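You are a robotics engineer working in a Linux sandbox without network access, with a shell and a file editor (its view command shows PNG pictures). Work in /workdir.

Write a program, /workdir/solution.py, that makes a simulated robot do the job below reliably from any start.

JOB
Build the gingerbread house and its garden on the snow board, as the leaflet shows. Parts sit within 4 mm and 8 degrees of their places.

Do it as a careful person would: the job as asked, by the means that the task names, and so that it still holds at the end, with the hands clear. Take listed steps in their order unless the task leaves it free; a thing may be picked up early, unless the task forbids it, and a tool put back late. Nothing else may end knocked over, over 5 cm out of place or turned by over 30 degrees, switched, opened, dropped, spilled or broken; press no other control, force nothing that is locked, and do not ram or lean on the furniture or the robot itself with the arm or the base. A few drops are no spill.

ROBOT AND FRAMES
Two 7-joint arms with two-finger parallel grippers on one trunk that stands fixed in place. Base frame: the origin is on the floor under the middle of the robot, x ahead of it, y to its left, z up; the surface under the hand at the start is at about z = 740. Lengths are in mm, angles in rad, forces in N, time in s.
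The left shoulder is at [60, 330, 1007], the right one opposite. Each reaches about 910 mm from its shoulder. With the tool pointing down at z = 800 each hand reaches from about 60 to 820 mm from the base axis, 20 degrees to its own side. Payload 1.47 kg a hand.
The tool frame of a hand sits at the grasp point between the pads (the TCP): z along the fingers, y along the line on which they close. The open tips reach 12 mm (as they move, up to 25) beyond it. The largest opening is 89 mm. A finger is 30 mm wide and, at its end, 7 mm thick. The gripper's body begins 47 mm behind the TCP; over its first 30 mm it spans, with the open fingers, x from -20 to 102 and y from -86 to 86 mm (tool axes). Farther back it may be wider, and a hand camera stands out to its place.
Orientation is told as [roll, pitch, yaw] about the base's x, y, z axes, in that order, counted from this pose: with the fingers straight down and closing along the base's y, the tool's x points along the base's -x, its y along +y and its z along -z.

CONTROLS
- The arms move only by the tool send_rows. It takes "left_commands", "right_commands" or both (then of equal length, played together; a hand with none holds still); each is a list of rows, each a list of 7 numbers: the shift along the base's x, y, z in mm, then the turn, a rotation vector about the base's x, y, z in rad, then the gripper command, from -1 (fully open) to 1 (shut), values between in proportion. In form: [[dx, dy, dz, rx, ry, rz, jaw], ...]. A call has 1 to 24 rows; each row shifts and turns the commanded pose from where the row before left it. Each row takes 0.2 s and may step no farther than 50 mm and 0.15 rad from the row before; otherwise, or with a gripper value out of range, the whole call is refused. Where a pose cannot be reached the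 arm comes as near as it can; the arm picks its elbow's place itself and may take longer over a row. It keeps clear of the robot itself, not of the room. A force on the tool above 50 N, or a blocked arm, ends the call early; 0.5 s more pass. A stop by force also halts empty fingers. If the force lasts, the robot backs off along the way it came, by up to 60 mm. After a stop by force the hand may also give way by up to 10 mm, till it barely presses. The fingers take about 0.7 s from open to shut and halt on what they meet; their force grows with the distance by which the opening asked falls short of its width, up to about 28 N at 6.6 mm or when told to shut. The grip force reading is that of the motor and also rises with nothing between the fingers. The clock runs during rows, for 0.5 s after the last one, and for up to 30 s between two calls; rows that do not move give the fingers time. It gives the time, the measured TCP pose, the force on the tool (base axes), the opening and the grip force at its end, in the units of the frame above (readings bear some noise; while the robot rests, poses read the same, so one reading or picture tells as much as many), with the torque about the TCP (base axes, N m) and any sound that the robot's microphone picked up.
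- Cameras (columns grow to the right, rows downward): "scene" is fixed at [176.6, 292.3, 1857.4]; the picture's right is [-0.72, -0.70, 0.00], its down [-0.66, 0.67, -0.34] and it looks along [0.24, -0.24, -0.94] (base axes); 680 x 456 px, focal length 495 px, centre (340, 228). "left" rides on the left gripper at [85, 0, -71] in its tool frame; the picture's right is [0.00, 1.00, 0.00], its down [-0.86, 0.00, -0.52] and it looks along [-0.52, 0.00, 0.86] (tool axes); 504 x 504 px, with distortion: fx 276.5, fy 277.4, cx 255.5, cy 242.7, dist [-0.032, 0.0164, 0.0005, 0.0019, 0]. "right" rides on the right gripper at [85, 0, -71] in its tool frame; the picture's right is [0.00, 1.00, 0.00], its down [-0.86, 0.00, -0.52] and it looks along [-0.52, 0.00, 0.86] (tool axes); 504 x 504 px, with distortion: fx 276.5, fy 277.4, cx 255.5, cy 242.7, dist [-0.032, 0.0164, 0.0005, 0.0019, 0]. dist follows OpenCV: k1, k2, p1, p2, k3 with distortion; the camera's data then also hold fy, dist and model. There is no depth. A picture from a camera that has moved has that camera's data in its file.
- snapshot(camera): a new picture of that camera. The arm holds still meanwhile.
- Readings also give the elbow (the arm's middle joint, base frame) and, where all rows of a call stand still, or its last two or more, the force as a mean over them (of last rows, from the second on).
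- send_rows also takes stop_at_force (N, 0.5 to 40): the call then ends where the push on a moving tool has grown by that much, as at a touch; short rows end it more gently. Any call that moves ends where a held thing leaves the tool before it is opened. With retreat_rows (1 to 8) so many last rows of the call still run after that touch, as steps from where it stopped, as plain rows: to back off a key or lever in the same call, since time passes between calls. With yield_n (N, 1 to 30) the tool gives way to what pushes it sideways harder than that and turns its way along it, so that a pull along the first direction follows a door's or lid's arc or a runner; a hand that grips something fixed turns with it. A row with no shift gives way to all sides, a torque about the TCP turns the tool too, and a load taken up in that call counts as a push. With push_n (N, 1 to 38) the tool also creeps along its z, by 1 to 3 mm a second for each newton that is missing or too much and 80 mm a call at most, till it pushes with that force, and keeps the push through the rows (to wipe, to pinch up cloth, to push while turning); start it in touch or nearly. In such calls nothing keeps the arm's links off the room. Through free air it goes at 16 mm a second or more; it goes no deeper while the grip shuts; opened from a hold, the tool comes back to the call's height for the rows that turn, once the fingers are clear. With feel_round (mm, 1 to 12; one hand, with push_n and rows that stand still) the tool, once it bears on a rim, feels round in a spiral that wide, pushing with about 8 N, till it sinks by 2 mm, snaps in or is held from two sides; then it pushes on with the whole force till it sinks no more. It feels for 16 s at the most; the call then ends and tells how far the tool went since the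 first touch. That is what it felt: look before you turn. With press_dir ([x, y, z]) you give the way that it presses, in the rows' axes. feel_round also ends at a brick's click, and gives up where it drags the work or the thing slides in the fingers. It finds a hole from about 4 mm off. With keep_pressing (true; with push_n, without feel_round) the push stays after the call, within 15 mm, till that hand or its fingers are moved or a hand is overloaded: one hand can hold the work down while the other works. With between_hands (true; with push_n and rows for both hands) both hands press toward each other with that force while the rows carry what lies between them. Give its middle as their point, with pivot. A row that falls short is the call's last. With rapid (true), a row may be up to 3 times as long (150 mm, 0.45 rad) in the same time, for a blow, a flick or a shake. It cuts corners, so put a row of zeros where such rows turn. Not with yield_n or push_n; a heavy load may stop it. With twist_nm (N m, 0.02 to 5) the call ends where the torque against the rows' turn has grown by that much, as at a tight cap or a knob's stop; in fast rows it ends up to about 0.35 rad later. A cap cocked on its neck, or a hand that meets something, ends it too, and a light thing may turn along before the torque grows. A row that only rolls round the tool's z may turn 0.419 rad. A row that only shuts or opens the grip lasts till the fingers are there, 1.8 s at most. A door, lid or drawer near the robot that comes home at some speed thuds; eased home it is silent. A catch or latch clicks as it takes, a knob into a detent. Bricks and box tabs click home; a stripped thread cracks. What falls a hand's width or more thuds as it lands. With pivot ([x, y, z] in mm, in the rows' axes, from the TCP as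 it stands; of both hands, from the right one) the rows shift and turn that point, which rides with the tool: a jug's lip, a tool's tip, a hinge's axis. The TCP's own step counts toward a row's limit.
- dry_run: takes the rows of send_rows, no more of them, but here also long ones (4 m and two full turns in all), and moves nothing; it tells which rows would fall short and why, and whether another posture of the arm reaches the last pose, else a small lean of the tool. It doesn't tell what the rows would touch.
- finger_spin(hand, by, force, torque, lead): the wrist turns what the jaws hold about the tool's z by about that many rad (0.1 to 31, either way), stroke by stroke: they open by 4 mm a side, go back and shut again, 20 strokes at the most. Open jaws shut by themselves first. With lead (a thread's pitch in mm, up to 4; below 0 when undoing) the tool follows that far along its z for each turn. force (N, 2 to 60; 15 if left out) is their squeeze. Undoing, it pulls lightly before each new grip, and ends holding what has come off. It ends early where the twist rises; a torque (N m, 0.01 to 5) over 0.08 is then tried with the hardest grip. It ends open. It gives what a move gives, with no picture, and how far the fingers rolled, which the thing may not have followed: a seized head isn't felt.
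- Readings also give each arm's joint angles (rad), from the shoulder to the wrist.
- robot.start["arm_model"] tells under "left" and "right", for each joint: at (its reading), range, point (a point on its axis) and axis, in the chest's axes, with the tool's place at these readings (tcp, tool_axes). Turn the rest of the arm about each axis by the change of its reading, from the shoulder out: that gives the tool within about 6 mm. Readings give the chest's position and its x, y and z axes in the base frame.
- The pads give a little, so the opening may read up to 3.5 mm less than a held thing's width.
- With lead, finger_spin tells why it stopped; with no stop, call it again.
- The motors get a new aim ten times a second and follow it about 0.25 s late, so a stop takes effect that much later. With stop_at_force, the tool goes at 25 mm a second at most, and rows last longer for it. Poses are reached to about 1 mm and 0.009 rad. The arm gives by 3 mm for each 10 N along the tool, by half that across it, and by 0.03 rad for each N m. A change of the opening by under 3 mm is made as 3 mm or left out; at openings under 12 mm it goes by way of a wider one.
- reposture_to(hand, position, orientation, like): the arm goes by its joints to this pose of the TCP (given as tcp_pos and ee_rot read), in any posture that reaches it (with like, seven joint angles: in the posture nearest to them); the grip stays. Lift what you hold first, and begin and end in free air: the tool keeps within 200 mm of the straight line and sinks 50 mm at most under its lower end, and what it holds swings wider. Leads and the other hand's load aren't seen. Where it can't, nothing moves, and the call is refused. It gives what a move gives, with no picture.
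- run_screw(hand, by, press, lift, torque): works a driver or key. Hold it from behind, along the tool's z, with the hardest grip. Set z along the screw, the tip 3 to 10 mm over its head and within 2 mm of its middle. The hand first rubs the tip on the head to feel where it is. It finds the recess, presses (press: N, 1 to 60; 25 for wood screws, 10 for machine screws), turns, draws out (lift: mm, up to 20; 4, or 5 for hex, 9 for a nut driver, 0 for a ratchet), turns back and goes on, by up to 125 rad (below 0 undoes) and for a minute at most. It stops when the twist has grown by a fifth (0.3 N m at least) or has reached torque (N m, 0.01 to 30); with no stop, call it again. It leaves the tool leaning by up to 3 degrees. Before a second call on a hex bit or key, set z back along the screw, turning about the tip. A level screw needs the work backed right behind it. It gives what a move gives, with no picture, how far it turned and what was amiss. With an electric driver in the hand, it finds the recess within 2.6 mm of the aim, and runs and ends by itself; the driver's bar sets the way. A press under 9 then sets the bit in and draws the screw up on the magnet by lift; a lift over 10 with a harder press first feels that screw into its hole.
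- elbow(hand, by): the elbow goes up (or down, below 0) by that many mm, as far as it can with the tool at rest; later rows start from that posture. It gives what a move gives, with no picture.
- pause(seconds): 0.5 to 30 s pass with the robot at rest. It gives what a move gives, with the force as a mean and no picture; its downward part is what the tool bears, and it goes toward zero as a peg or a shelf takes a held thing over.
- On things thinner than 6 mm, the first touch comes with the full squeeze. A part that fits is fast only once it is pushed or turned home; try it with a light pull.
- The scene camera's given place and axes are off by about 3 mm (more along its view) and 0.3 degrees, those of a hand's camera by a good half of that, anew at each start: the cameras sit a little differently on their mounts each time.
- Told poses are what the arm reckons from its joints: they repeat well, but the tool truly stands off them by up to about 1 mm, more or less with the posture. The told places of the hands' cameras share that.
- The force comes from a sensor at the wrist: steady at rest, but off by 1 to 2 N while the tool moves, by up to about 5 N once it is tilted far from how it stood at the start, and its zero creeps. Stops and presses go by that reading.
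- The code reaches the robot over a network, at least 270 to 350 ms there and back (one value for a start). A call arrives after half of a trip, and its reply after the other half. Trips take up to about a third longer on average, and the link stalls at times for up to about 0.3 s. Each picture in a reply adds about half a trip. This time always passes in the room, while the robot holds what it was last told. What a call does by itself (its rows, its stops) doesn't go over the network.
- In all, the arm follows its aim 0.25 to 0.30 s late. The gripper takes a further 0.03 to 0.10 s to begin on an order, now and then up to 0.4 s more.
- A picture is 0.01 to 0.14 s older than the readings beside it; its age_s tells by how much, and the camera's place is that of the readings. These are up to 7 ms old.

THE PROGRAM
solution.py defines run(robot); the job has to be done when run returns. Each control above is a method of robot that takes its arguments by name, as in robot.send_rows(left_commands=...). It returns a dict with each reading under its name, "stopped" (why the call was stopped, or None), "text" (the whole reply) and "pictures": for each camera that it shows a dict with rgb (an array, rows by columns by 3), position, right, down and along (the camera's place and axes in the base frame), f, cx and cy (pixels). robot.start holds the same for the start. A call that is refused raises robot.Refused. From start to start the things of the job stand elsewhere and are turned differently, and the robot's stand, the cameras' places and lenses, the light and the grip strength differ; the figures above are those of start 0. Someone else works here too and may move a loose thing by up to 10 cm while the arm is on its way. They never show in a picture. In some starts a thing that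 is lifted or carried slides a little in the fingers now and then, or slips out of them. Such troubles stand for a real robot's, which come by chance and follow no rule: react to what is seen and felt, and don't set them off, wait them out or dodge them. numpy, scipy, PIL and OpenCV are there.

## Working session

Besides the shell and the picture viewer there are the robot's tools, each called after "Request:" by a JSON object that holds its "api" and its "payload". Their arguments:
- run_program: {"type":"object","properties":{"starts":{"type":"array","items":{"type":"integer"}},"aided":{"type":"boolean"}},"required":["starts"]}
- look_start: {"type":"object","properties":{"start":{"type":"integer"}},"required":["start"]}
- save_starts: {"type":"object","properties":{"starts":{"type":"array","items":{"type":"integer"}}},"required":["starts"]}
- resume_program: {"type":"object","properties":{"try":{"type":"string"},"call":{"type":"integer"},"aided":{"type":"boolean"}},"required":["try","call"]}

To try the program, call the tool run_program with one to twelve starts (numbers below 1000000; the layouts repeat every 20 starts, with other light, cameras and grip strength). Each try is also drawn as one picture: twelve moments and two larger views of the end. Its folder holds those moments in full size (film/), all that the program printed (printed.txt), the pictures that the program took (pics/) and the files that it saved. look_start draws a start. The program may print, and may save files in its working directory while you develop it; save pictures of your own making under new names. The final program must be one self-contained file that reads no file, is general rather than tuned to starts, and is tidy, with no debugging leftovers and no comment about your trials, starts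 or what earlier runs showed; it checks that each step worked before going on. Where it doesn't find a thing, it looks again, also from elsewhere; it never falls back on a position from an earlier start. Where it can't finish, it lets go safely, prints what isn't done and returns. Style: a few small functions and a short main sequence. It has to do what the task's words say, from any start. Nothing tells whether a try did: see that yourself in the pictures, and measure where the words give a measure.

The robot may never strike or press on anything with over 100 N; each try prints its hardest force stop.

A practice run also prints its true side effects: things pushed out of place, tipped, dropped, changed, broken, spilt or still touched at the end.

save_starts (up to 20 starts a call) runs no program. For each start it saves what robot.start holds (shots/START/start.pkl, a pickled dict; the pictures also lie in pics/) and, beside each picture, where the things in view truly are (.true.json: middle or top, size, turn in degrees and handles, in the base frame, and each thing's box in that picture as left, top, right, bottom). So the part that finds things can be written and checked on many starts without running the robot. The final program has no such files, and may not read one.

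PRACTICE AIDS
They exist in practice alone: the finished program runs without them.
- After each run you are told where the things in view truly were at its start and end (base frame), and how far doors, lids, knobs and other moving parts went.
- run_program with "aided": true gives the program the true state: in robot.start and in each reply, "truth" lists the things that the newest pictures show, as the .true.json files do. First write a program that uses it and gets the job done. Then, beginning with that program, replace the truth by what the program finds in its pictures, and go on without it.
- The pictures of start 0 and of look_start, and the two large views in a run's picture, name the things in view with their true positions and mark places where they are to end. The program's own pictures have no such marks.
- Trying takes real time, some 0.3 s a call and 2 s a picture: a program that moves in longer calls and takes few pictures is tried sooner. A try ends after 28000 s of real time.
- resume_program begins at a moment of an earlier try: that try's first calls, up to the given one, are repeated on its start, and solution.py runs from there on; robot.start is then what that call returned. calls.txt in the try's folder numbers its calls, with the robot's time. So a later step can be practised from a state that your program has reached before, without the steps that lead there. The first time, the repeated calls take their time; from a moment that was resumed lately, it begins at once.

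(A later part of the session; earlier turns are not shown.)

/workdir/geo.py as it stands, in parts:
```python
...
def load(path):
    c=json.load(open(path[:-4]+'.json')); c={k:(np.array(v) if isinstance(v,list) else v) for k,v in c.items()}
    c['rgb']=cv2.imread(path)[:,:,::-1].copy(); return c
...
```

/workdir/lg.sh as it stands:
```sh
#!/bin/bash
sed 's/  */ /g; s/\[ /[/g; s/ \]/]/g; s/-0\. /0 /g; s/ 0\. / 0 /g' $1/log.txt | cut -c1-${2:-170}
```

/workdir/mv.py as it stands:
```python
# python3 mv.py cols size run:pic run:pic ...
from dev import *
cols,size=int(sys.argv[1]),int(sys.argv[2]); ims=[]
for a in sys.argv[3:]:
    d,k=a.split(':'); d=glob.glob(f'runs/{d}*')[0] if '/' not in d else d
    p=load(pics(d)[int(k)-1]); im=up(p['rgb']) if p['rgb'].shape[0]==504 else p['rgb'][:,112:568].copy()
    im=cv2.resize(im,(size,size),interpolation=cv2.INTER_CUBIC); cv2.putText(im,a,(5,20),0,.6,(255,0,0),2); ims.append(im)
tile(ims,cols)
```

```bash
cd /workdir && ls runs/032_start277 runs/032_start277/film && sed -n 80,102p src/f_dev.py && cat ev.py && cat src/d_things.py
```

```text
runs/032_start277:
calls.txt
end.pkl
film
film.png
finds.pkl
log.txt
log2.txt
pics
printed.txt
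records.pkl
solution.py

runs/032_start277/film:
00_0s.png
01_61s.png
02_96s.png
03_147s.png
04_218s.png
05_304s.png
06_470s.png
07_708s.png
08_947s.png
09_1124s.png
10_1316s.png
11_1426s.png
    if not LOG: return
    STATE.setdefault("finds", []).append(dict(index=scene.things.index(thing), near=near, radius=radius, truth=STATE["truth"],
        things=[(t.name, t.pose, scene.things.index(t.base) if isinstance(t.base, Thing) else None, t.found, t.sway) for t in scene.things],
        views=[(v.pic, v.gains, v.pose, v.width, v.hand[1]) for v in views]))
    pickle.dump(STATE["finds"], open("finds.pkl", "wb"))
def record(view, thing, pose, uv=None):
    STATE["records"].append(dict(pic=STATE["pic"], name=thing.name, prior=thing.pose, pose=pose, view=view.pose, tool=view.hand[1], dots=dots(view) if uv is None else np.c_[uv, np.ones(len(uv))], foot=uv is not None))
    if LOG: pickle.dump(STATE["records"], open("records.pkl", "wb"))
TRUE_NAME = {"gable": "gable wall", "door": "chocolate door panel", "fence": "biscuit fence", "lower tree": "lower tree piece", "upper tree": "upper tree piece"}
def error(part, pose=None):
    pose = part.pose if pose is None else pose
    name = TRUE_NAME.get(part.name, TRUE_NAME.get(part.name.split()[-1], part.name))
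    pts = np.vstack([s.points for s in part.solids]); mid = carry(pose, (pts.min(0) + pts.max(0)) / 2)
    ts = [t for t in STATE["truth"] if t["name"] == name]
    if not ts: return "true: -"
    t = min(ts, key=lambda t: np.linalg.norm(t["centre"] - mid))
    return f"true: {(pose[:3, :3].T @ (t['centre'] - mid)).round(1)} yaw {(t['yaw'] - heading(pose) + 90) % 180 - 90:.0f} tilt {t['tilt']}/{np.degrees(np.arccos(pose[2, 2])):.0f}"
def finish(robot, builder):
    robot.snapshot(camera="scene")
    log("END", truth(robot))
    pickle.dump(STATE["truth"], open("end.pkl", "wb"))
    print(" \n" * 1200)
# DEV-END
# python3 ev.py RUN : true end errors in the true board frame (aided runs)
import pickle,sys,glob,numpy as np,re,os
G=[('gable wall',0,68,815,0),('gable wall',0,-22,815,0),('side wall',43,23,790,90),('side wall',-43,23,790,90),('chocolate door panel',0,-35,778,0),('roof panel',44,23,856.5,90),('roof panel',-44,23,856.5,90),
 ('lower tree piece',-113,-22,775,0),('lower tree piece',113,-22,775,0),('upper tree piece',-113,-22,795,90),('upper tree piece',113,-22,795,90),('biscuit fence',-85,-82,770,0),('biscuit fence',85,-82,770,0),('red lollipop',-27,-80,775.5,None),('yellow lollipop',27,-80,775.5,None)]
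for d in sorted(glob.glob(f'runs/{sys.argv[1]}*')):
    if not os.path.exists(d+'/end.pkl'): print(d,'no end'); continue
    T=pickle.load(open(d+'/end.pkl','rb')); b=[t for t in T if t['name']=='snow board'][0]; a=np.radians(b['yaw']); R=np.array([[np.cos(a),np.sin(a)],[-np.sin(a),np.cos(a)]])
    out=[];bad=0
    for n,x,y,z,yaw in G:
        c=[(np.r_[R@(np.array(t['centre'][:2])-b['centre'][:2])+[0,-2]-[x,y],t['centre'][2]-z],t) for t in T if t['name']==n]
        if not c: out.append(n[:5]+' ?'); continue
        e,t=min(c,key=lambda c:np.linalg.norm(c[0])); tilt=t['tilt']-(45 if 'roof' in n else 0); m=np.linalg.norm(e)
        if m>3 or abs(tilt)>5: out.append(f'{n[:7]}{x:+d} {e.round().astype(int).tolist()} tilt {tilt}'); bad+=m>4.5 or abs(tilt)>8
    L=open(d+'/log.txt').read()
    print(d[5:],'OK ' if not bad else 'BAD',re.findall(r'\[ *([\d.]+) c',L)[-1],'s fails',L.count('FAIL'),'thuds',L.count('thud'),'|','; '.join(out))


# ---------------------------------------------------------------- the things of the job

# How far a thing may be from its known pose: mm along and degrees about three axes.
LOOSE, TUMBLED, CLOSE = [8, 8, 0.6, 0.2, 0.2, 5], [5, 5, 3, 4, 4, 5], [1.5, 1.5, 0.6, 0.2, 0.2, 0.6]
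IN_SLOT, ON_BOARD, IN_HAND = [1, 0.7, 0.5, 1.5, 0.5, 0.5], [1.5, 2, 2, 3, 0.7, 3], [3, 0.1, 3, 1, 6, 2]
ROUGH = [3, 3, 1, 0.5, 0.5, 1]


# Where a plate can be held by its rim: first a span for the pads' corners, then some for their whole width.
SPANS = {GABLE: [(73, at(z=92)), (73, at(z=102))],
         WALL: [(60, at(x, z=30, pitch=90)) for x in (0, 0, -24, 24)],
         DOOR: [(32, at(z=35)), (32, at(z=36)), (32, at(z=20)), (60, at(z=30, pitch=90))],
         LOWER_TREE: [(45, at(z=32)), (45, at(z=36)), (57.6, at(z=16)), (55, at(z=27.5, pitch=90))],
         UPPER_TREE: [(31, at(z=39.5)), (45, at(z=26)), (57.6, at(z=10)), (68, at(z=34, pitch=90))],
         FENCE: [(64, at(z=31)), (64, at(z=20)), (44, at(z=22, pitch=90))]}


class Thing:
    """A thing with its pose relative to its base: the board, a rack, an arm, or None for the table.

    signs holds, by colour, further points of it that help to tell it from other things.
    """

    def __init__(self, name, solids, local, base=None, **signs):
        self.name, self.solids, self.local, self.base, self.signs = name, solids, local, base, signs
        self.found, self.sway = base is not None, (0, 0)
        self.points = np.vstack([solid.points for solid in solids])

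    @property
    def pose(self):
        return self.local if self.base is None else self.base.pose @ self.local

    @property
    def middle(self):
        return carry(self.pose, self.solids[0].middle)

    @property
    def slack(self):
        return LOOSE

    def put(self, pose, base):
        self.base, self.local = base, pose if base is None else inv(base.pose) @ pose


class Part(Thing):
    """A thing to be built in.

    It may stand at any of goals on the board.  Unless that is in a slot or hole of the board, it
    goes in against its own z, by depth, if it is within play.  lying is its pose on the table, and
    freedom tells whether it can come to lie rolled and pitched.  grips can build it in, or at least stand
    it up at one of stands; turning_grips can only put it down anew.  leanings tell how it may settle at its goal.
    """

    def __init__(self, name, solids, local, base, goals, lying, grips, turning_grips=(),
                 depth=0, play=(2.5, 2.5), freedom=(1, 1), **signs):
        super().__init__(name, solids, local, base, **signs)
        self.goals, self.lying, self.depth, self.play, self.freedom = goals, lying, depth, play, freedom
        self.grips, self.turning_grips = grips, list(turning_grips)
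        self.home, self.stands, self.leanings = (base, local), [], [at()]
        self.grip, self.under_way = None, False

    @property
    def slack(self):
        return TUMBLED if self.sway[0] and self.pose[2, :3] @ self.lying[2, :3] < 0.999 else LOOSE

    def lose(self):
        """Forgets all but where it was last."""
        self.put(at(*self.middle[:2]) @ self.lying, None)
        self.found, self.sway = False, self.freedom


class Grip:
    """A way to hold a part: the opening, the force, the fingertips' pose in its frame, and its drawback."""

    def __init__(self, width, force, tips, drawback=0.0):
        self.width, self.force, self.drawback = width, force, drawback
        self.tool = tips @ DOWN @ at(z=-fingertip(width))
        self.opening = max(28, width + 14)


class Seat:
    """A part's goal on a base, and the way into it.  Offsets count from the rim, where the part's tip enters.

    A plate goes into a slot with one corner ahead, a little inside of the slot's end on that side.
    """

    def __init__(self, part, base, goal):
        points = carry(goal, part.points)
        bottom = points[:, 2].min()
        self.base, self.goal, self.in_hole, self.misses = base, goal, base is not None and bottom < -5, []
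        self.depth, self.play, self.side, self.lean = part.depth, part.play, 0, at()
        end = goal if part.depth else level(goal, goal[2, 3])
        self.doubt = 2 + 1.5 * np.array(part.play)
        if self.in_hole:
            foot = points[points[:, 2] < bottom + 3]
            (x, y, _), half = (foot.min(0) + foot.max(0)) / 2, np.ptp(foot[:, 0]) / 2
            self.depth = -bottom
            if half < 5:
                self.play, self.doubt, end = (0.7, 0.7), (3.5, 2.2), level(goal, bottom)
                self.beside = 0, -np.copysign(11, goal[1, 1])
            else:
                self.play, self.doubt, self.beside, self.side = (20, 0.6), (30, 2.8), (0, -8), 1 if x > -1 else -1
                self.lean = at(x=-3.5 * self.side, pitch=self.side * np.degrees(3 / half))
                end = at(x + self.side * half, y, bottom)
        self.tip, self.rim = inv(goal) @ end, end @ at(z=self.depth)

    def next_aim(self):
        """The likeliest offset of the opening, given where it was missed and how surely."""
        spots = np.mgrid[-8:8.1:0.25, -8:8.1:0.25].transpose(1, 2, 0)
        chance = (1 + ((spots / self.doubt) ** 2).sum(2)) ** -3

        def hits(aim):
            return np.exp(-(((spots - aim) / self.play) ** 4).sum(2))

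        for *miss, certainty in self.misses:
            chance *= 1 - certainty * hits(miss)
        return spots.reshape(-1, 2)[cv2.filter2D(chance, -1, hits(0), borderType=cv2.BORDER_CONSTANT).argmax()]

    def world(self, pose):
        return pose if self.base is None else self.base.pose @ pose

    def poses(self):
        """Where the hand needs room for this seat.  On the table the fingertips may arrive before the part."""
        return [self.world(self.goal), self.pose()] if self.base else [lifted(self.goal, 4)]

    def pose(self, x=0.0, y=0.0, z=0.0):
        return self.world(self.rim @ at(x, y, z) @ self.lean @ inv(self.tip))

    def offset(self, pose):
        return (inv(self.world(self.rim)) @ pose @ self.tip)[:3, 3] - self.lean[:3, 3]

    def shifted(self, pose, *shift):
        rim = self.world(self.rim)
        return rim @ at(*shift) @ inv(rim) @ pose


def face_grips(height):
    return [Grip(6, 18, at(z=height, pitch=lean, yaw=yaw), abs(lean) / 100)
            for yaw in (0, 180) for lean in (0, -20, 20, -32, 32, -45, 45, -60, 60)]


def edge_grips(width, force, out, leans):
    return [Grip(width, force, at(0, side * out * np.sign(lean), 17.5 + 15.7 * np.sin(np.radians(abs(lean))),
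                                  pitch=lean, yaw=90 * side), 0.3 * rank)
            for side in (-1, 1) for rank, lean in enumerate(leans)]


def corner_grips(width, force, spot, inset, yaws, leans, drawback=1.5):
    """Grips on a lying part, at a spot of it that lies inset from the pads' lowest corner."""
    return [Grip(width, force, spot @ at(pitch=lean, yaw=yaw) @ at(x=(inset - 15.7) * np.sign(lean), z=-inset),
                 drawback + abs(lean - leans[0]) / 50 + abs(np.sin(np.radians(yaw)))) for yaw in yaws for lean in leans]


def rim_grips(force, spans, yaws, leans):
    """Grips across a plate that does not stand, from either face; a span is a width and the place of its middle."""
    spots = [(width, face @ spot @ at(pitch=-90, yaw=-90)) for width, spot in spans for face in both_ways(at())]
    return [grip for width, spot in spots for inset in (2.1, 6)
            for grip in corner_grips(width, force, spot, inset, yaws, leans, 2.6 - inset / 10)]


def touches():
    """Ways to hold the shut fingers for a push along x: upright, or leaning away from something tall."""
    leans = [(0, 0), *((side * lean, side * x) for side in (-1, 1) for lean in (25, 40) for x in (-7, 0))]
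    return [Grip(0, 0, at(yaw=yaw) @ at(x, z=15.7 * np.sin(np.radians(abs(lean))), pitch=lean),
                 abs(lean) / 25 + abs(x) / 10) for yaw in (0, 90, 180, 270) for lean, x in leans]


def both_ways(pose):
    return [pose, pose @ at(yaw=180)]


def parts_in_order(wall_rack, garden_rack):
    """The parts as the leaflet lists them; the board's x points right and its y to the back."""
    def racked(name, solid, rack, x, y, goal, grips, depth=0):
        force, (narrow, *wide) = min(16, grips[0].force), SPANS[solid]
        turning = rim_grips(force, [narrow], (0, 180), (35, -35)) + rim_grips(force, wide, (0, 180), [0])
        if solid is DOOR:
            turning += face_grips(28)
        part = Part(name, [solid], at(x, y, -11), rack, both_ways(goal), at(z=TABLE_Z + 3, roll=90),
                    grips + rim_grips(force, [narrow], [0], (52, 44)), turning, depth)
        if solid is WALL:
            part.stands = [at(x, -82, 50, yaw=yaw) @ at(30, pitch=-90) for x in (-85, 85) for yaw in (0, 180)]
        return part

    def roof(side):
        goal = at(0, 23, 122.5, yaw=90 * side) @ at(roll=45) @ at(y=-47.5)
        grips = [Grip(18, 6.5, at(0, 4.5, 8.5, yaw=yaw), yaw % 180 / 60) for yaw in (0, 90, 180, 270)]
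        turning = corner_grips(18, 6.5, at(0, 4.5, 17), 6, (0, 90, 180, 270), (35, -35))
        return Part("roof panel", [ROOF, KNOB], at(z=TABLE_Z), None, [goal], at(z=TABLE_Z), grips, turning,
                    depth=12, play=(1.2, 2.5), pink=KNOB.inside)

    def candy_stick():
        rolls = [at(roll=roll, yaw=yaw) for roll in (0, 10, -10, 20, -20) for yaw in (0, 180)]
        goals = [at(0, 23, 131, yaw=90) @ turn for turn in rolls]
        grips = [Grip(12, 11, turn @ at(z=-3.5), abs(turn[2, 1])) for turn in rolls]
        turning = [Grip(12, 11, turn @ at(35, z=-3.5), 1.5) for turn in both_ways(at())]
        return Part("candy stick", [CANE], at(z=758), None, goals, at(z=TABLE_Z + 6), grips, turning,
                    freedom=(0, 1), rosy=CANE.inside)

    def lollipop(colour, x):
        lying, hold = at(z=TABLE_Z + 11, pitch=78), (22, 17, at(pitch=-78), 6.6)
        part = Part(colour + " lollipop", [ball(colour), STICK], lying, None,
                    [at(x, -80, 32, yaw=yaw) for yaw in range(0, 360, 15)], lying, corner_grips(*hold, [0], (52, 43)),
                    corner_grips(*hold, (0, 25, -25, 180, 155, 205), (0, 20, -20)), freedom=(0, 1), white=STICK.inside)
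        part.leanings += [at(z=-38, yaw=yaw) @ at(roll=5) @ at(z=38, yaw=-yaw) for yaw in range(0, 360, 45)]
        part.lose()
        return part

    return [
        *(racked("gable", GABLE, wall_rack, 0, y, at(0, row, -12), face_grips(98)) for y, row in ((57, 68), (19, -22))),
        *(racked("side wall", WALL, wall_rack, 0, y, at(x, 23, 0, yaw=90), face_grips(34), 73)
          for y, x in ((-19, 43), (-57, -43))),
        racked("door", DOOR, garden_rack, -55, -20, at(0, -35, -12), edge_grips(32, 20, 8.5, (-25, -32, 40))),
        roof(-1), roof(1), candy_stick(),
        *(racked("lower tree", LOWER_TREE, garden_rack, 50, y, at(x, -22, -12), face_grips(26))
          for x, y in ((-113, -60), (113, -20))),
        *(racked("upper tree", UPPER_TREE, garden_rack, 50, y, at(x, -22, 1, yaw=90), face_grips(46), 42)
          for x, y in ((-113, 20), (113, 60))),
        *(racked("fence", FENCE, garden_rack, -55, y, at(x, -82, -12), edge_grips(64, 13, 0, (0, -8, -15, 35)))
          for x, y in ((-85, 20), (85, 60))),
        lollipop("red", -27), lollipop("yellow", 27)]
```

View /workdir/runs/032_start277/film.png

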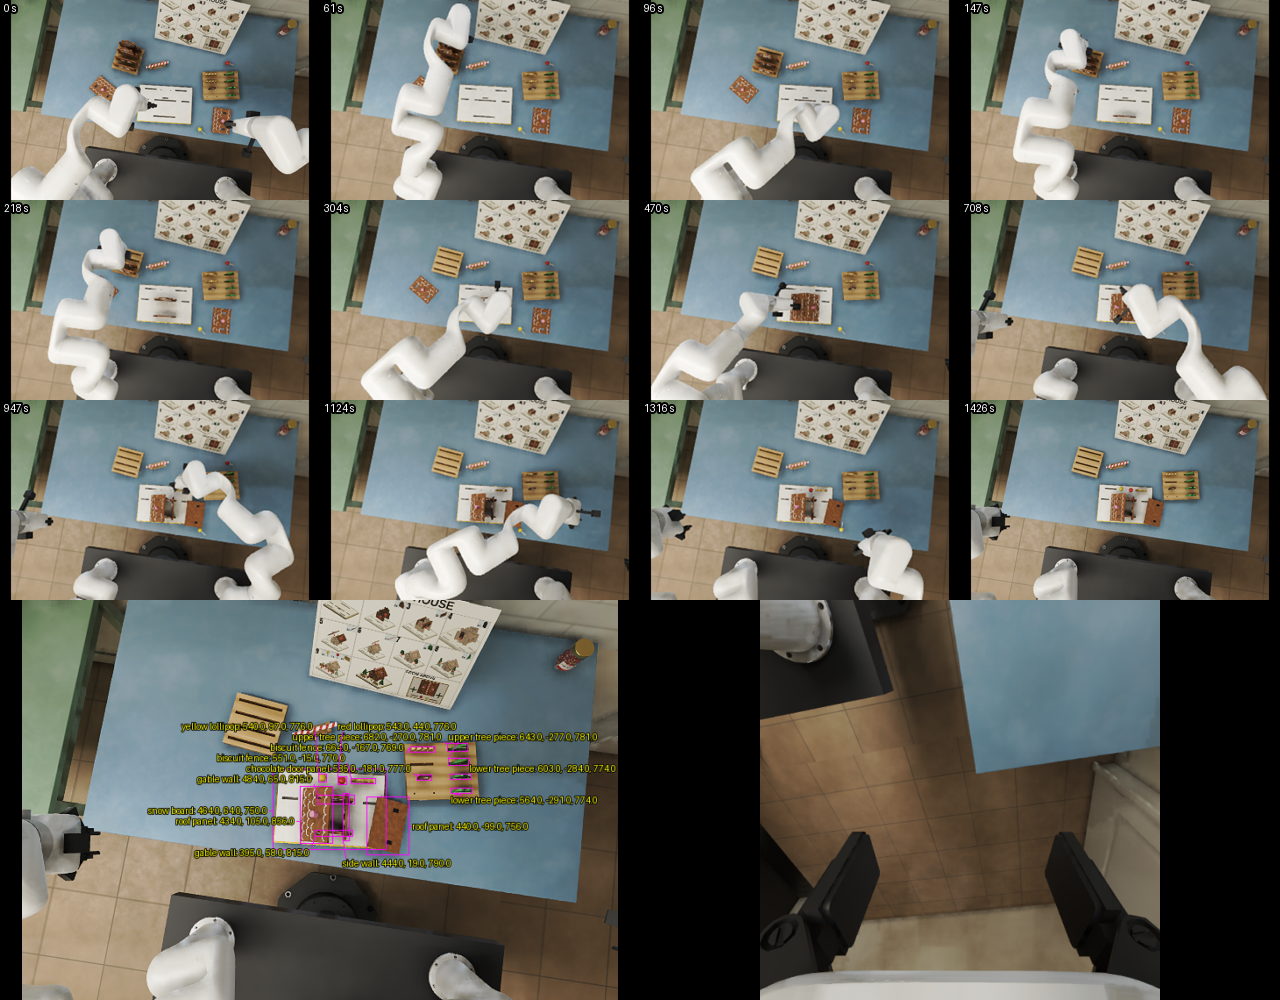

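```bash
cd /workdir && cat > t50.py <<'E'
import pickle,sys,numpy as np
for d in sys.argv[1:]:
    print('--',d); last=None
    for f in pickle.load(open(f'runs/{d}/finds.pkl','rb')):
        r=sorted((tuple(np.round(t['centre']).astype(int).tolist()),t['tilt']) for t in f['truth'] if t['name'] in('roof panel',))
        b=[(np.round(t['centre']).astype(int).tolist(),t['yaw']) for t in f['truth'] if t['name']=='snow board']
        s=(r,b)
        if s!=last: print([v[0] for v in f['views']],r,b)
        last=s
E
python3 t50.py 032_start277 032_start284 032_start287; ./lg.sh runs/032_start277 170 | awk -F'[][ ]+' '$2>=595 && $2<=810' | cut -c1-200 | head -60
```

```text
-- 032_start277
[1, 2] [((418, -262, 751), 0), ((496, 419, 751), 0)] [([464, 63, 750], 95.0)]
[7] [((418, -262, 751), 0), ((496, 419, 751), 0)] [([464, 64, 750], 95.0)]
[29, 30, 31] [((435, 105, 856), 45), ((445, 19, 856), 45)] [([464, 64, 750], 95.0)]
[55, 56, 57] [((434, -98, 754), 170), ((434, 105, 856), 45)] [([464, 64, 750], 95.0)]
[59, 60, 61] [((434, 105, 856), 45), ((438, -99, 756), 159)] [([464, 64, 750], 95.0)]
-- 032_start284
[1, 2] [((387, -257, 751), 0), ((389, 431, 751), 0)] [([467, 92, 750], -84.0)]
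[28, 29, 30] [((488, 137, 856), 45), ((499, 50, 856), 45)] [([467, 92, 750], -85.0)]
[49, 50, 51] [((487, 137, 856), 45), ((497, 50, 856), 45)] [([467, 92, 750], -84.0)]
[111, 112, 113] [((492, 138, 856), 45), ((534, 14, 809), 61)] [([467, 92, 750], -84.0)]
-- 032_start287
[1, 2] [((299, -252, 751), 0), ((344, 319, 751), 0)] [([431, 6, 750], -89.0)]
[28, 29, 30] [((456, 50, 856), 45), ((459, -37, 856), 45)] [([431, 6, 750], -89.0)]
[34, 35, 36] [((456, 50, 856), 45), ((458, -37, 856), 45)] [([431, 6, 750], -89.0)]
[40, 41, 42] [((456, 50, 856), 45), ((458, -42, 859), 45)] [([431, 6, 750], -89.0)]
[46, 47, 48] [((456, 50, 856), 45), ((457, -42, 859), 45)] [([431, 6, 750], -89.0)]
[52, 53, 54] [((456, 51, 856), 45), ((462, -68, 816), 70)] [([431, 6, 750], -89.0)]
[58, 59, 60] [((456, 51, 856), 45), ((574, -72, 796), 45)] [([431, 6, 750], -89.0)]
[69, 70, 71] [((455, 50, 856), 45), ((587, -50, 783), 23)] [([431, 6, 750], -89.0)]
[598.2 c258 p34] fit snow board d [0.9 -1.5 -0.2 -0.1 -0.1 0.] share 0.90 n 854 
[598.2 c258 p34] found fence None [554.6 -13.6 759.6 84.5 1.9 -85.9] 0.48 true: [0.7 1.2 1.] yaw 1 tilt 90/85
[598.2 c258 p34] NO GRIP None
[598.2 c258 p34] shove 3.97 right [489.9 -37.5 790.7 180. 25. -75.] [610.6 -5.1 790.7 180. 25. -75.]
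[643.3 c263 p34] shoved [514.6 -31.5 790.6 179.9 25. -75.3] [-1.1 0.8 0.8]
[645.0 c264 p34] == fence
[676.0 c281 p37] fit snow board d [1.2 1.1 -0.2 0.1 -0.1 -0.] share 0.93 n 1020 
[676.0 c281 p37] found fence None [561.6 -10.6 762.1 90. 0 -83.7] 0.78 true: [-0.1 0.9 0.7] yaw -0 tilt 90/90
[676.0 c281 p37] NO GRIP None
[676.0 c281 p37] FAIL no grip reaches both its place and its goal true: [-0.1 0.9 0.7] yaw -0 tilt 90/90
[676.0 c281 p37] == fence
[730.0 c296 p40] fit snow board d [-0.5 0.5 0.4 0 0.1 -0.] share 0.91 n 773 
[730.0 c296 p40] found fence None [561.7 -12.1 763.9 90. 0 -86.1] 0.74 true: [-0.6 -0.9 0.8] yaw 2 tilt 90/90
[730.0 c296 p40] plan fence: right cost 4.01 grip 22 goal [455.6 -255.6 743. 90. 0 -135.]
[777.4 c303 p41] fit fence d [-0.9 0.1 0.9 0 2.7 -0.] share 0.90 n 120 true: [-0.7 -1. -0.2] yaw -1 tilt 90/90
[787.1 c308 p41] grip 0.8 width 64.0 force 16.0
[807.5 c317 p41] == fence
[807.5 c317 p41] plan fence: right cost 3.21 grip 8 goal [440. -360. 740. 0 0. -135.]
```

```bash
cd /workdir && ./lg.sh runs/032_start287 170 | awk -F'[][ ]+' '$2>=575 && $2<=1240' | grep -v "==\|NO GRIP\|FAIL no grip\|fit snow" | cut -c1-200 | head -40; grep -n "def hand_boxes" -A28 src/a_geometry.py; cat src/c_arm.py
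```

```text
[579.3 c249 p33] fit garden rack d [0.2 1.6 -0.2 -0.1 -0.1 -0.1] share 0.92 n 515 
[579.3 c249 p33] found fence None [435.4 -115.3 764. 90. 0 156.] 0.64 true: [0.4 -0.9 0.1] yaw 0 tilt 90/90
[579.3 c249 p33] shove 5.83 right [502.7 -90.3 790.5 180. -25. 105.] [382. -122.7 790.5 180. -25. 105.]
[623.4 c254 p33] shoved [501.9 -90.1 834.8 -179.9 -25.1 104.9] [0.7 0.2 -1.2]
[657.1 c272 p36] fit garden rack d [-3.8 -0.3 -0.3 0 0 -0.] share 0.89 n 504 
[657.1 c272 p36] found fence None [437.7 -117.2 762.5 90. 0 158.3] 0.68 true: [2.4 0.5 0.9] yaw -2 tilt 90/90
[713.5 c288 p39] fit garden rack d [0.9 -1.1 -0.3 -0.1 0 0.] share 0.90 n 672 
[713.5 c288 p39] found fence None [434.6 -115.9 759.6 85.7 -0.3 156.6] 0.55 true: [-0.3 1.6 1.1] yaw -1 tilt 90/86
[713.5 c288 p39] shove 6.01 right [384.5 -90.7 790.8 180. -25. 75.] [505.2 -123.1 790.8 180. -25. 75.]
[759.7 c293 p39] shoved [383.4 -89.3 836. -179.9 -25.4 75.2] [0.7 0.4 -2.1]
[793.1 c311 p42] fit garden rack d [2.7 2. 0.1 0.2 0 -0.2] share 0.96 n 567 
[793.1 c311 p42] found fence None [435.9 -115.8 759.4 87.8 -2.9 157.5] 0.72 true: [0.7 2.7 0.4] yaw -1 tilt 90/88
[857.0 c328 p45] fit garden rack d [-1.4 0.1 0.3 0.1 0.1 -0.1] share 0.86 n 682 
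[857.0 c328 p45] found fence None [435.9 -116.5 759.9 87.7 -2.5 158.2] 0.53 true: [0.5 2.1 1.1] yaw -2 tilt 90/88
[857.0 c328 p45] shove 6.02 right [503. -106.5 790.5 180. -25. 90.] [378. -106.5 790.5 180. -25. 90.]
[905.7 c334 p45] shoved [466.1 -105.7 791.1 -179.6 -24.8 89.9] [0.9 0.2 -1.5]
[936.3 c351 p48] fit garden rack d [0 -2.9 -0.1 0 0 0.4] share 0.85 n 424 
[936.3 c351 p48] found fence None [419.4 -114.7 760.2 90. -3.5 157.] 0.56 true: [0.4 2.8 0.4] yaw -1 tilt 90/90
[1001.4 c368 p51] fit garden rack d [2. 1.7 -0.2 0 0 0.] share 0.82 n 551 
[1001.4 c368 p51] found fence None [417.5 -114.7 759.3 87.4 1.6 154.1] 0.69 true: [-0.5 2.6 1.3] yaw 2 tilt 90/87
[1001.4 c368 p51] shove 8.56 right [485.3 -90. 790.7 180. -25. 105.] [364.5 -122.4 790.7 180. -25. 105.]
[1044.9 c373 p51] shoved [485. -90.6 820.7 -179.8 -25.1 104.8] [1.2 -0.1 -0.9]
[1077.5 c390 p54] fit garden rack d [-2.8 0.9 0 0. 0 -0.3] share 0.82 n 460 
[1077.5 c390 p54] found fence None [419.1 -113.9 761.3 90.9 -3.8 155.] 0.37 true: [0.4 2.1 -0.2] yaw 1 tilt 90/91
[1135.2 c405 p57] fit garden rack d [2.6 -2.4 0.1 0 0 0.2] share 0.84 n 493 
[1135.2 c405 p57] found fence None [419.3 -114.4 759.5 90.8 0.5 155.9] 0.40 true: [0.3 3.8 0.1] yaw 0 tilt 90/91
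[1135.2 c405 p57] shove 8.97 right [369.2 -89.2 790.9 180. -25. 75.] [490. -121.6 790.9 180. -25. 75.]
[1194.2 c413 p57] shoved [490.8 -119.8 790.9 179.9 -25.2 75.] [0.7 0.8 -1.6]
[1230.0 c431 p60] fit garden rack d [0.3 2. 0 -0.1 0 0.] share 0.85 n 546 
[1230.0 c431 p60] found fence None [522.6 -155.9 761.8 91.7 -1.3 166.9] 0.48 true: [0.4 1.8 -0.7] yaw 0 tilt 90/92
[1230.0 c431 p60] plan fence: left cost 2.83 grip 32 goal [395.6 275.6 743. 90. 0 -45.]
172:def hand_boxes(width):
173-    """The hand in tool axes as boxes (low corner, high corner): pads, links, body, camera and wrist."""
174-    y, z = width / 2, fingertip(width)
175-    finger = np.array([(-15.7, y, z - 35, 15.7, y + 7, z), (-9, y, z - 45, 9, y + 12.5, z - 7),
176-                       (-15, y, -50, 15, y + 22, z - 40), (-13, y, -75, 13, y + 49, z - 60)])
177-    mirrored = finger[:, [0, 4, 2, 3, 1, 5]] * [1, -1, 1, 1, -1, 1]
178-    body = [(-24, -50, -60, 24, 50, -46), (-37, -50, -150, 37, 50, -58), (-60, -20, -115, -37, 20, -80),
179-            (72, -24, -97, 110, 24, -62), (-55, -55, -300, 55, 55, -150)]
180-    return np.array([row for pair in zip(finger, mirrored) for row in pair] + body)
181-
182-
183-CORNERS = [(x, y, z) for x in (0, 3) for y in (1, 4) for z in (2, 5)]
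184-
185-
186-def hand_solid(width, first=0):
187-    return Solid("black", *(box(*corners) for corners in hand_boxes(width)[first:-2]), spacing=500)


# ---------------------------------------------------------------- the arms

TRAVEL_Z, WRIST = 1040.0, 247.0
JAW_WIDTHS, JAW_COMMANDS = [0, 7.9, 22, 44.8, 66.8, 88.7], [0.975, 0.8, 0.5, 0, -0.5, -1]


class Failure(Exception):
    """A step did not work."""


class OutOfReach(Failure):
    """An arm could not get where it was sent."""


class Arm:
    """One arm with its hand and camera: what it reads, where it can reach, and its moves."""

    def __init__(self, robot, side):
        self.robot, self.side, self.sign = robot, side, 1 if side == "left" else -1
        start, model = robot.start, robot.start["arm_model"][side]
        chest, self.tool = at(*start["chest position"]), at(*model["tcp"])
        chest[:3, :3], self.tool[:3, :3] = np.transpose(start["chest axes"]), np.transpose(model["tool_axes"])
        self.tool = chest @ self.tool
        self.points, self.axes = carry(chest, model["point"]), model["axis"] @ chest[:3, :3].T
        self.zero, self.limits = np.array(model["at"]), np.transpose(model["range"])
        self.read(start)
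        self.jaw, self.gains, self.trust = -1.0, 1.0, 0.0
        self.mount = inv(self.pose) @ told_pose(start["pictures"][side])

    def ask(self, control, **arguments):
        try:
            return getattr(self.robot, control)(**arguments)
        except self.robot.Refused as refusal:
            raise OutOfReach(f"{control} was refused for the {self.side} arm: {refusal}") from refusal

    def read(self, reply):
        self.pose = at(*reply[self.side + "_tcp_pos"], *np.degrees(reply[self.side + "_ee_rot"])) @ DOWN
        self.joints = np.array(reply[self.side + "_joint angles"])
        self.width, self.pinch = reply[self.side + "_gripper_width"], reply[self.side + "_gripper_force"]
        self.reply = reply  # DEV

    @property
    def holds(self):
        return self.pinch > 1.2 and self.width > 3

    def force(self): return np.array(self.reply[self.side + "_contact_force"])  # DEV
    def calibrate(self, picture):
        self.gains = white_balance(picture["rgb"])
        mount, share = camera_mount(View(picture, self.gains, self.pose @ self.mount), self.pose)
        if share > self.trust:
            self.mount, self.trust = mount, share

    def look(self):
        self.read(self.ask("pause", seconds=0.5))
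        picture = self.ask("snapshot", camera=self.side)["pictures"][self.side]
        if self.width > 88:
            self.calibrate(picture)
        view = View(picture, self.gains, self.pose @ self.mount)
        view.hand = hand_solid(self.width), self.pose
        view.pic, view.gains, view.width = STATE["pic"], self.gains, self.width  # DEV
        return view

    def forward(self, joints):
        """The tool's pose at these joint angles, and how it moves with each of them."""
        pose, points, axes = np.eye(4), [], []
        for point, axis, angle in zip(self.points, self.axes, joints - self.zero):
            points.append(carry(pose, point))
            axes.append(pose[:3, :3] @ axis)
            turn = from_vector(np.r_[point, axis * angle])
            turn[:3, 3] -= turn[:3, :3] @ point
            pose = pose @ turn
        pose = pose @ self.tool
        return pose, np.c_[np.cross(axes, pose[:3, 3] - points), axes].T

    def posture(self, tool):
        """Joint angles that reach a pose with the elbow up, and their strain (infinite out of reach)."""
        x, y = (tool[:3, 3] - self.points[0])[:2]
        joints = np.array([np.arctan2(y, x) * self.axes[0, 2], 0.3, 0, 1.8, 0, 0.9, 0])
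        scale, pull = np.array([0.005] * 3 + [1] * 3), np.array([0, 0, 2, 0, 1, 0, 0]) * 1e-3
        joints[6] = between(self.forward(joints)[0], tool)[5] * np.sign(self.forward(joints)[1][5, 6])
        for _ in range(30):
            pose, slopes = self.forward(joints)
            error, slopes = between(pose, tool) * scale, slopes * scale[:, None]
            step = np.linalg.solve(slopes.T @ slopes + np.diag(pull + 2e-3), slopes.T @ error - pull * joints)
            joints += step / max(1, np.abs(step).max() / 0.5)
            if np.abs(step).max() < 0.004:
                break
        joints[6] = (joints[6] + np.pi) % (2 * np.pi) - np.pi
        margins = np.r_[joints - self.limits[0], self.limits[1] - joints, joints[3] - 0.75]
        if np.abs(error).max() > 0.012 or margins.min() < 0:
            return joints, np.inf
        awkward = joints[2] ** 2 + joints[4] ** 2 + joints[0] ** 2 + 5 * np.exp(-abs(joints[5]) / 0.2)
        across = -self.sign * carry(tool, [0, 0, -WRIST])[1]
        return joints, np.exp(-margins / 0.15).sum() + 0.1 * awkward + np.exp((across - 260) / 30)

    def ceiling(self, pose):
        """How high the tool can go over this place, turned as it is."""
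        wrist = carry(pose, [0, 0, -WRIST]) - self.points[0]
        return pose[2, 3] - wrist[2] + np.sqrt(max(0.0, 615 ** 2 - (np.hypot(*wrist[:2]) - 76) ** 2))

    def viewpoint(self, spot, turn):
        """A place and heading from which the camera sees a spot aslant, turned that far from looking outward."""
        shoulder = self.points[0, :2]
        x, y = spot - shoulder
        pose = at(*spot, TRAVEL_Z, yaw=np.degrees(np.arctan2(y, x)) + turn * self.sign) @ at(-110)
        reach = np.hypot(*(pose[:2, 3] - shoulder))
        pose[:2, 3] = shoulder + (pose[:2, 3] - shoulder) * np.clip(reach, 300, 580) / reach
        return pose

    def rows(self, path, step):
        """Rows along a path; they are short where it leads down among the things."""
        rows = []
        for a, b in zip([self.pose, *path], path):
            change = between(a, b)
            length = min(step, 20) if change[2] < -10 and b[2, 3] < 980 else step
            count = int(np.ceil(max(np.linalg.norm(change[:3]) / length, np.linalg.norm(change[3:]) / 0.14, 1)))
            rows += [[*map(float, change / count), self.jaw]] * count
        return rows

    def send(self, rows, **options):
        """Plays rows; tells why they were stopped, if they were."""
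        for first in range(0, len(rows), 24):
            reply = self.ask("send_rows", **{self.side + "_commands": rows[first:first + 24]}, **options)
            self.read(reply)
            if reply["stopped"]:
                return reply["stopped"]
            if "out of reach" in reply["text"]:
                raise OutOfReach(f"the {self.side} arm does not get there")

    def move(self, *path, step=45):
        stopped = self.send(self.rows(path, step) + [[0, 0, 0, 0, 0, 0, self.jaw]] * 2)
        if stopped:
            raise Failure(stopped)
        gap, angle = apart(self.pose, path[-1])
        if gap > 8 or angle > 3:
            raise OutOfReach(f"the {self.side} arm fell short by {gap:.0f} mm and {angle:.0f} degrees")

    def feel(self, goal, step=5, force=2, **options):
        """Moves till the hand touches something; tells whether it did."""
        stopped = self.send(self.rows([goal], step), stop_at_force=force, **options)
        if stopped and "force" not in stopped:
            raise Failure(stopped)
        return bool(stopped)

    def set_width(self, *widths):
        for width in widths:
            self.jaw = float(np.interp(width, JAW_WIDTHS, JAW_COMMANDS))
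            self.send([[0, 0, 0, 0, 0, 0, self.jaw]])

    def grip(self, width, force):
        """Closes on a thing of this width, no further than that force needs; tells whether it holds it."""
        for more in (0.8, 1.5, 2.2, 3.0, 3.8):
            self.set_width(width + 4, width - more - force / 4.2)
            log(f"   grip {more} width {self.width} force {self.pinch}")  # DEV
            if self.pinch > 0.7 * force:
                break
        return self.pinch > 0.4 * force and -5 < self.width - width < 4

    def route(self, goal, joints):
        """A way up, across and down to a pose, along which the hand turns as the joints allow."""
        shares = np.linspace(0, 1, int(2 + min(16, np.abs(joints - self.joints).max() / 0.25)))
        turns = [self.forward(self.joints + s * (joints - self.joints))[0] for s in shares[1:-1]]
        path = []
        for s, pose in zip(shares, np.array([self.pose, *turns, goal])):
            pose[:3, 3] = self.pose[:3, 3] + s * (goal - self.pose)[:3, 3]
            path.append(lifted(pose, max(0.0, min(TRAVEL_Z, self.ceiling(pose)) - pose[2, 3])))
        return [*path, goal]

    def travel(self, goal):
        """Goes to a pose over the things on the table, in another posture if need be."""
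        if np.hypot(*(goal - self.pose)[:2, 3]) < 30 and apart(self.pose, goal)[1] < 20:
            return self.move(goal)
        joints = self.posture(goal)[0]
        path = self.route(goal, joints)
        legs = [[*map(float, between(a, b)), self.jaw] for a, b in zip([self.pose, *path], path)]
        with suppress(OutOfReach):
            if "fall short" not in self.ask("dry_run", **{self.side + "_commands": legs})["text"]:
                return self.move(*path)
            self.move(path[0])
        log("   reposture:", self.joints, joints)  # DEV
        angles = Rotation.from_matrix((goal @ DOWN)[:3, :3]).as_euler("xyz")
        self.read(self.ask("reposture_to", hand=self.side, position=path[-2][:3, 3].tolist(),
                           orientation=angles.tolist(), like=joints.tolist()))
        self.move(goal)

    def park(self):
        homes = [at(300, 520 * self.sign, 1100, yaw=yaw * self.sign) @ DOWN for yaw in range(70, 370, 30)]
        if apart(self.pose, homes[0])[0] > 20:
            self.travel(min(homes, key=lambda home: abs(self.posture(home)[0][6] - self.joints[6])))
```

```bash
cd /workdir && export OMP_NUM_THREADS=1 && NOLOG=0 python3 mv.py 4 330 032_start277:40 032_start277:41 032_start277:42 032_start277:43 032_start277:44 032_start277:45 032_start277:46 032_start277:47 >/dev/null 2>&1; ./lg.sh runs/032_start277 170 | awk -F'[][ ]+' '$2>=800 && $2<=1000' | cut -c1-160 | head -40
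```

```text
[807.5 c317 p41] == fence
[807.5 c317 p41] plan fence: right cost 3.21 grip 8 goal [440. -360. 740. 0 0. -135.]
[853.8 c324 p42] fit fence d [-0.3 0.3 1.4 0 0.5 0.] share 0.86 n 152 true: [0.8 -0.3 0.7] yaw -1 tilt 90/90
[863.4 c329 p42] grip 0.8 width 64.0 force 15.9
[887.3 c338 p42] == fence
[887.3 c338 p42] plan fence: right cost 0.65 grip 5 goal [-85. -82. -12. 0 0. 0.]
[904.4 c344 p43] fit fence d [0.2 0.1 0.5 -0.4 -0.4 0.] share 1.00 n 114 true: [-0.1 1.2 -0.4] yaw -0 tilt 0/1
[914.1 c349 p43] grip 0.8 width 64.0 force 15.8
[927.5 c355 p44] fit snow board d [0.4 -1.4 0.9 -0.1 -0.1 0.] share 0.97 n 606 
[927.5 c355 p44] hand fence pinch 16.1 width 64.0 true: [-0.3 0.1 -0.8] yaw -1 tilt 5/6
[942.3 c359 p44] touch (0, -8) at [0.3 -8.6 0.3] F [-1.3 -0.2 0.6]
[943.8 c361 p45] fit snow board d [0. -0.4 0.3 0.1 0 0.1] share 0.53 n 395 
[943.8 c361 p45] gauge [0.2 -8.1 0.1] true: [-0.5 0.7 -0.4] yaw -0 tilt 5/6
[943.8 c361 p45] foot [0. -1. 0.] 0.93
[949.4 c363 p45] touch [0. 0.] at [-0.3 -0.4 -0.2] F [-0.8 0.3 0.7]
[953.9 c365 p45] touch [0. 0.75] at [0.2 0.5 -0.4] F [-1.3 0 0.7]
[959.3 c367 p45] touch [0. -1.5] at [0.2 -1.4 -0.2] F [-1.6 0.1 -0.1]
[964.2 c369 p45] touch [0. 1.5] at [-0.3 1. -0.2] F [-0.8 0.3 0.9]
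[968.2 c371 p45] touch [0. 2.] at [-0.2 2. 0.2] F [-0.8 0.3 0.3]
[972.8 c373 p45] touch [0. -2.25] at [0.3 -2.2 0.1] F [-0.9 0.1 0.5]
[977.5 c375 p45] touch [0. -0.25] at [0. -0.2 -0.3] F [-0.9 0.4 0.7]
[981.9 c377 p45] touch [0. 3.] at [-0.3 3. 0.1] F [-0.7 0.2 0.3]
[986.9 c381 p46] fit snow board d [-0.2 0.1 0 -0.1 0 0.] share 0.95 n 607 
[986.9 c381 p46] hand fence pinch 16.2 width 64.0 true: [0.1 0.5 -0.7] yaw -1 tilt 5/6
```

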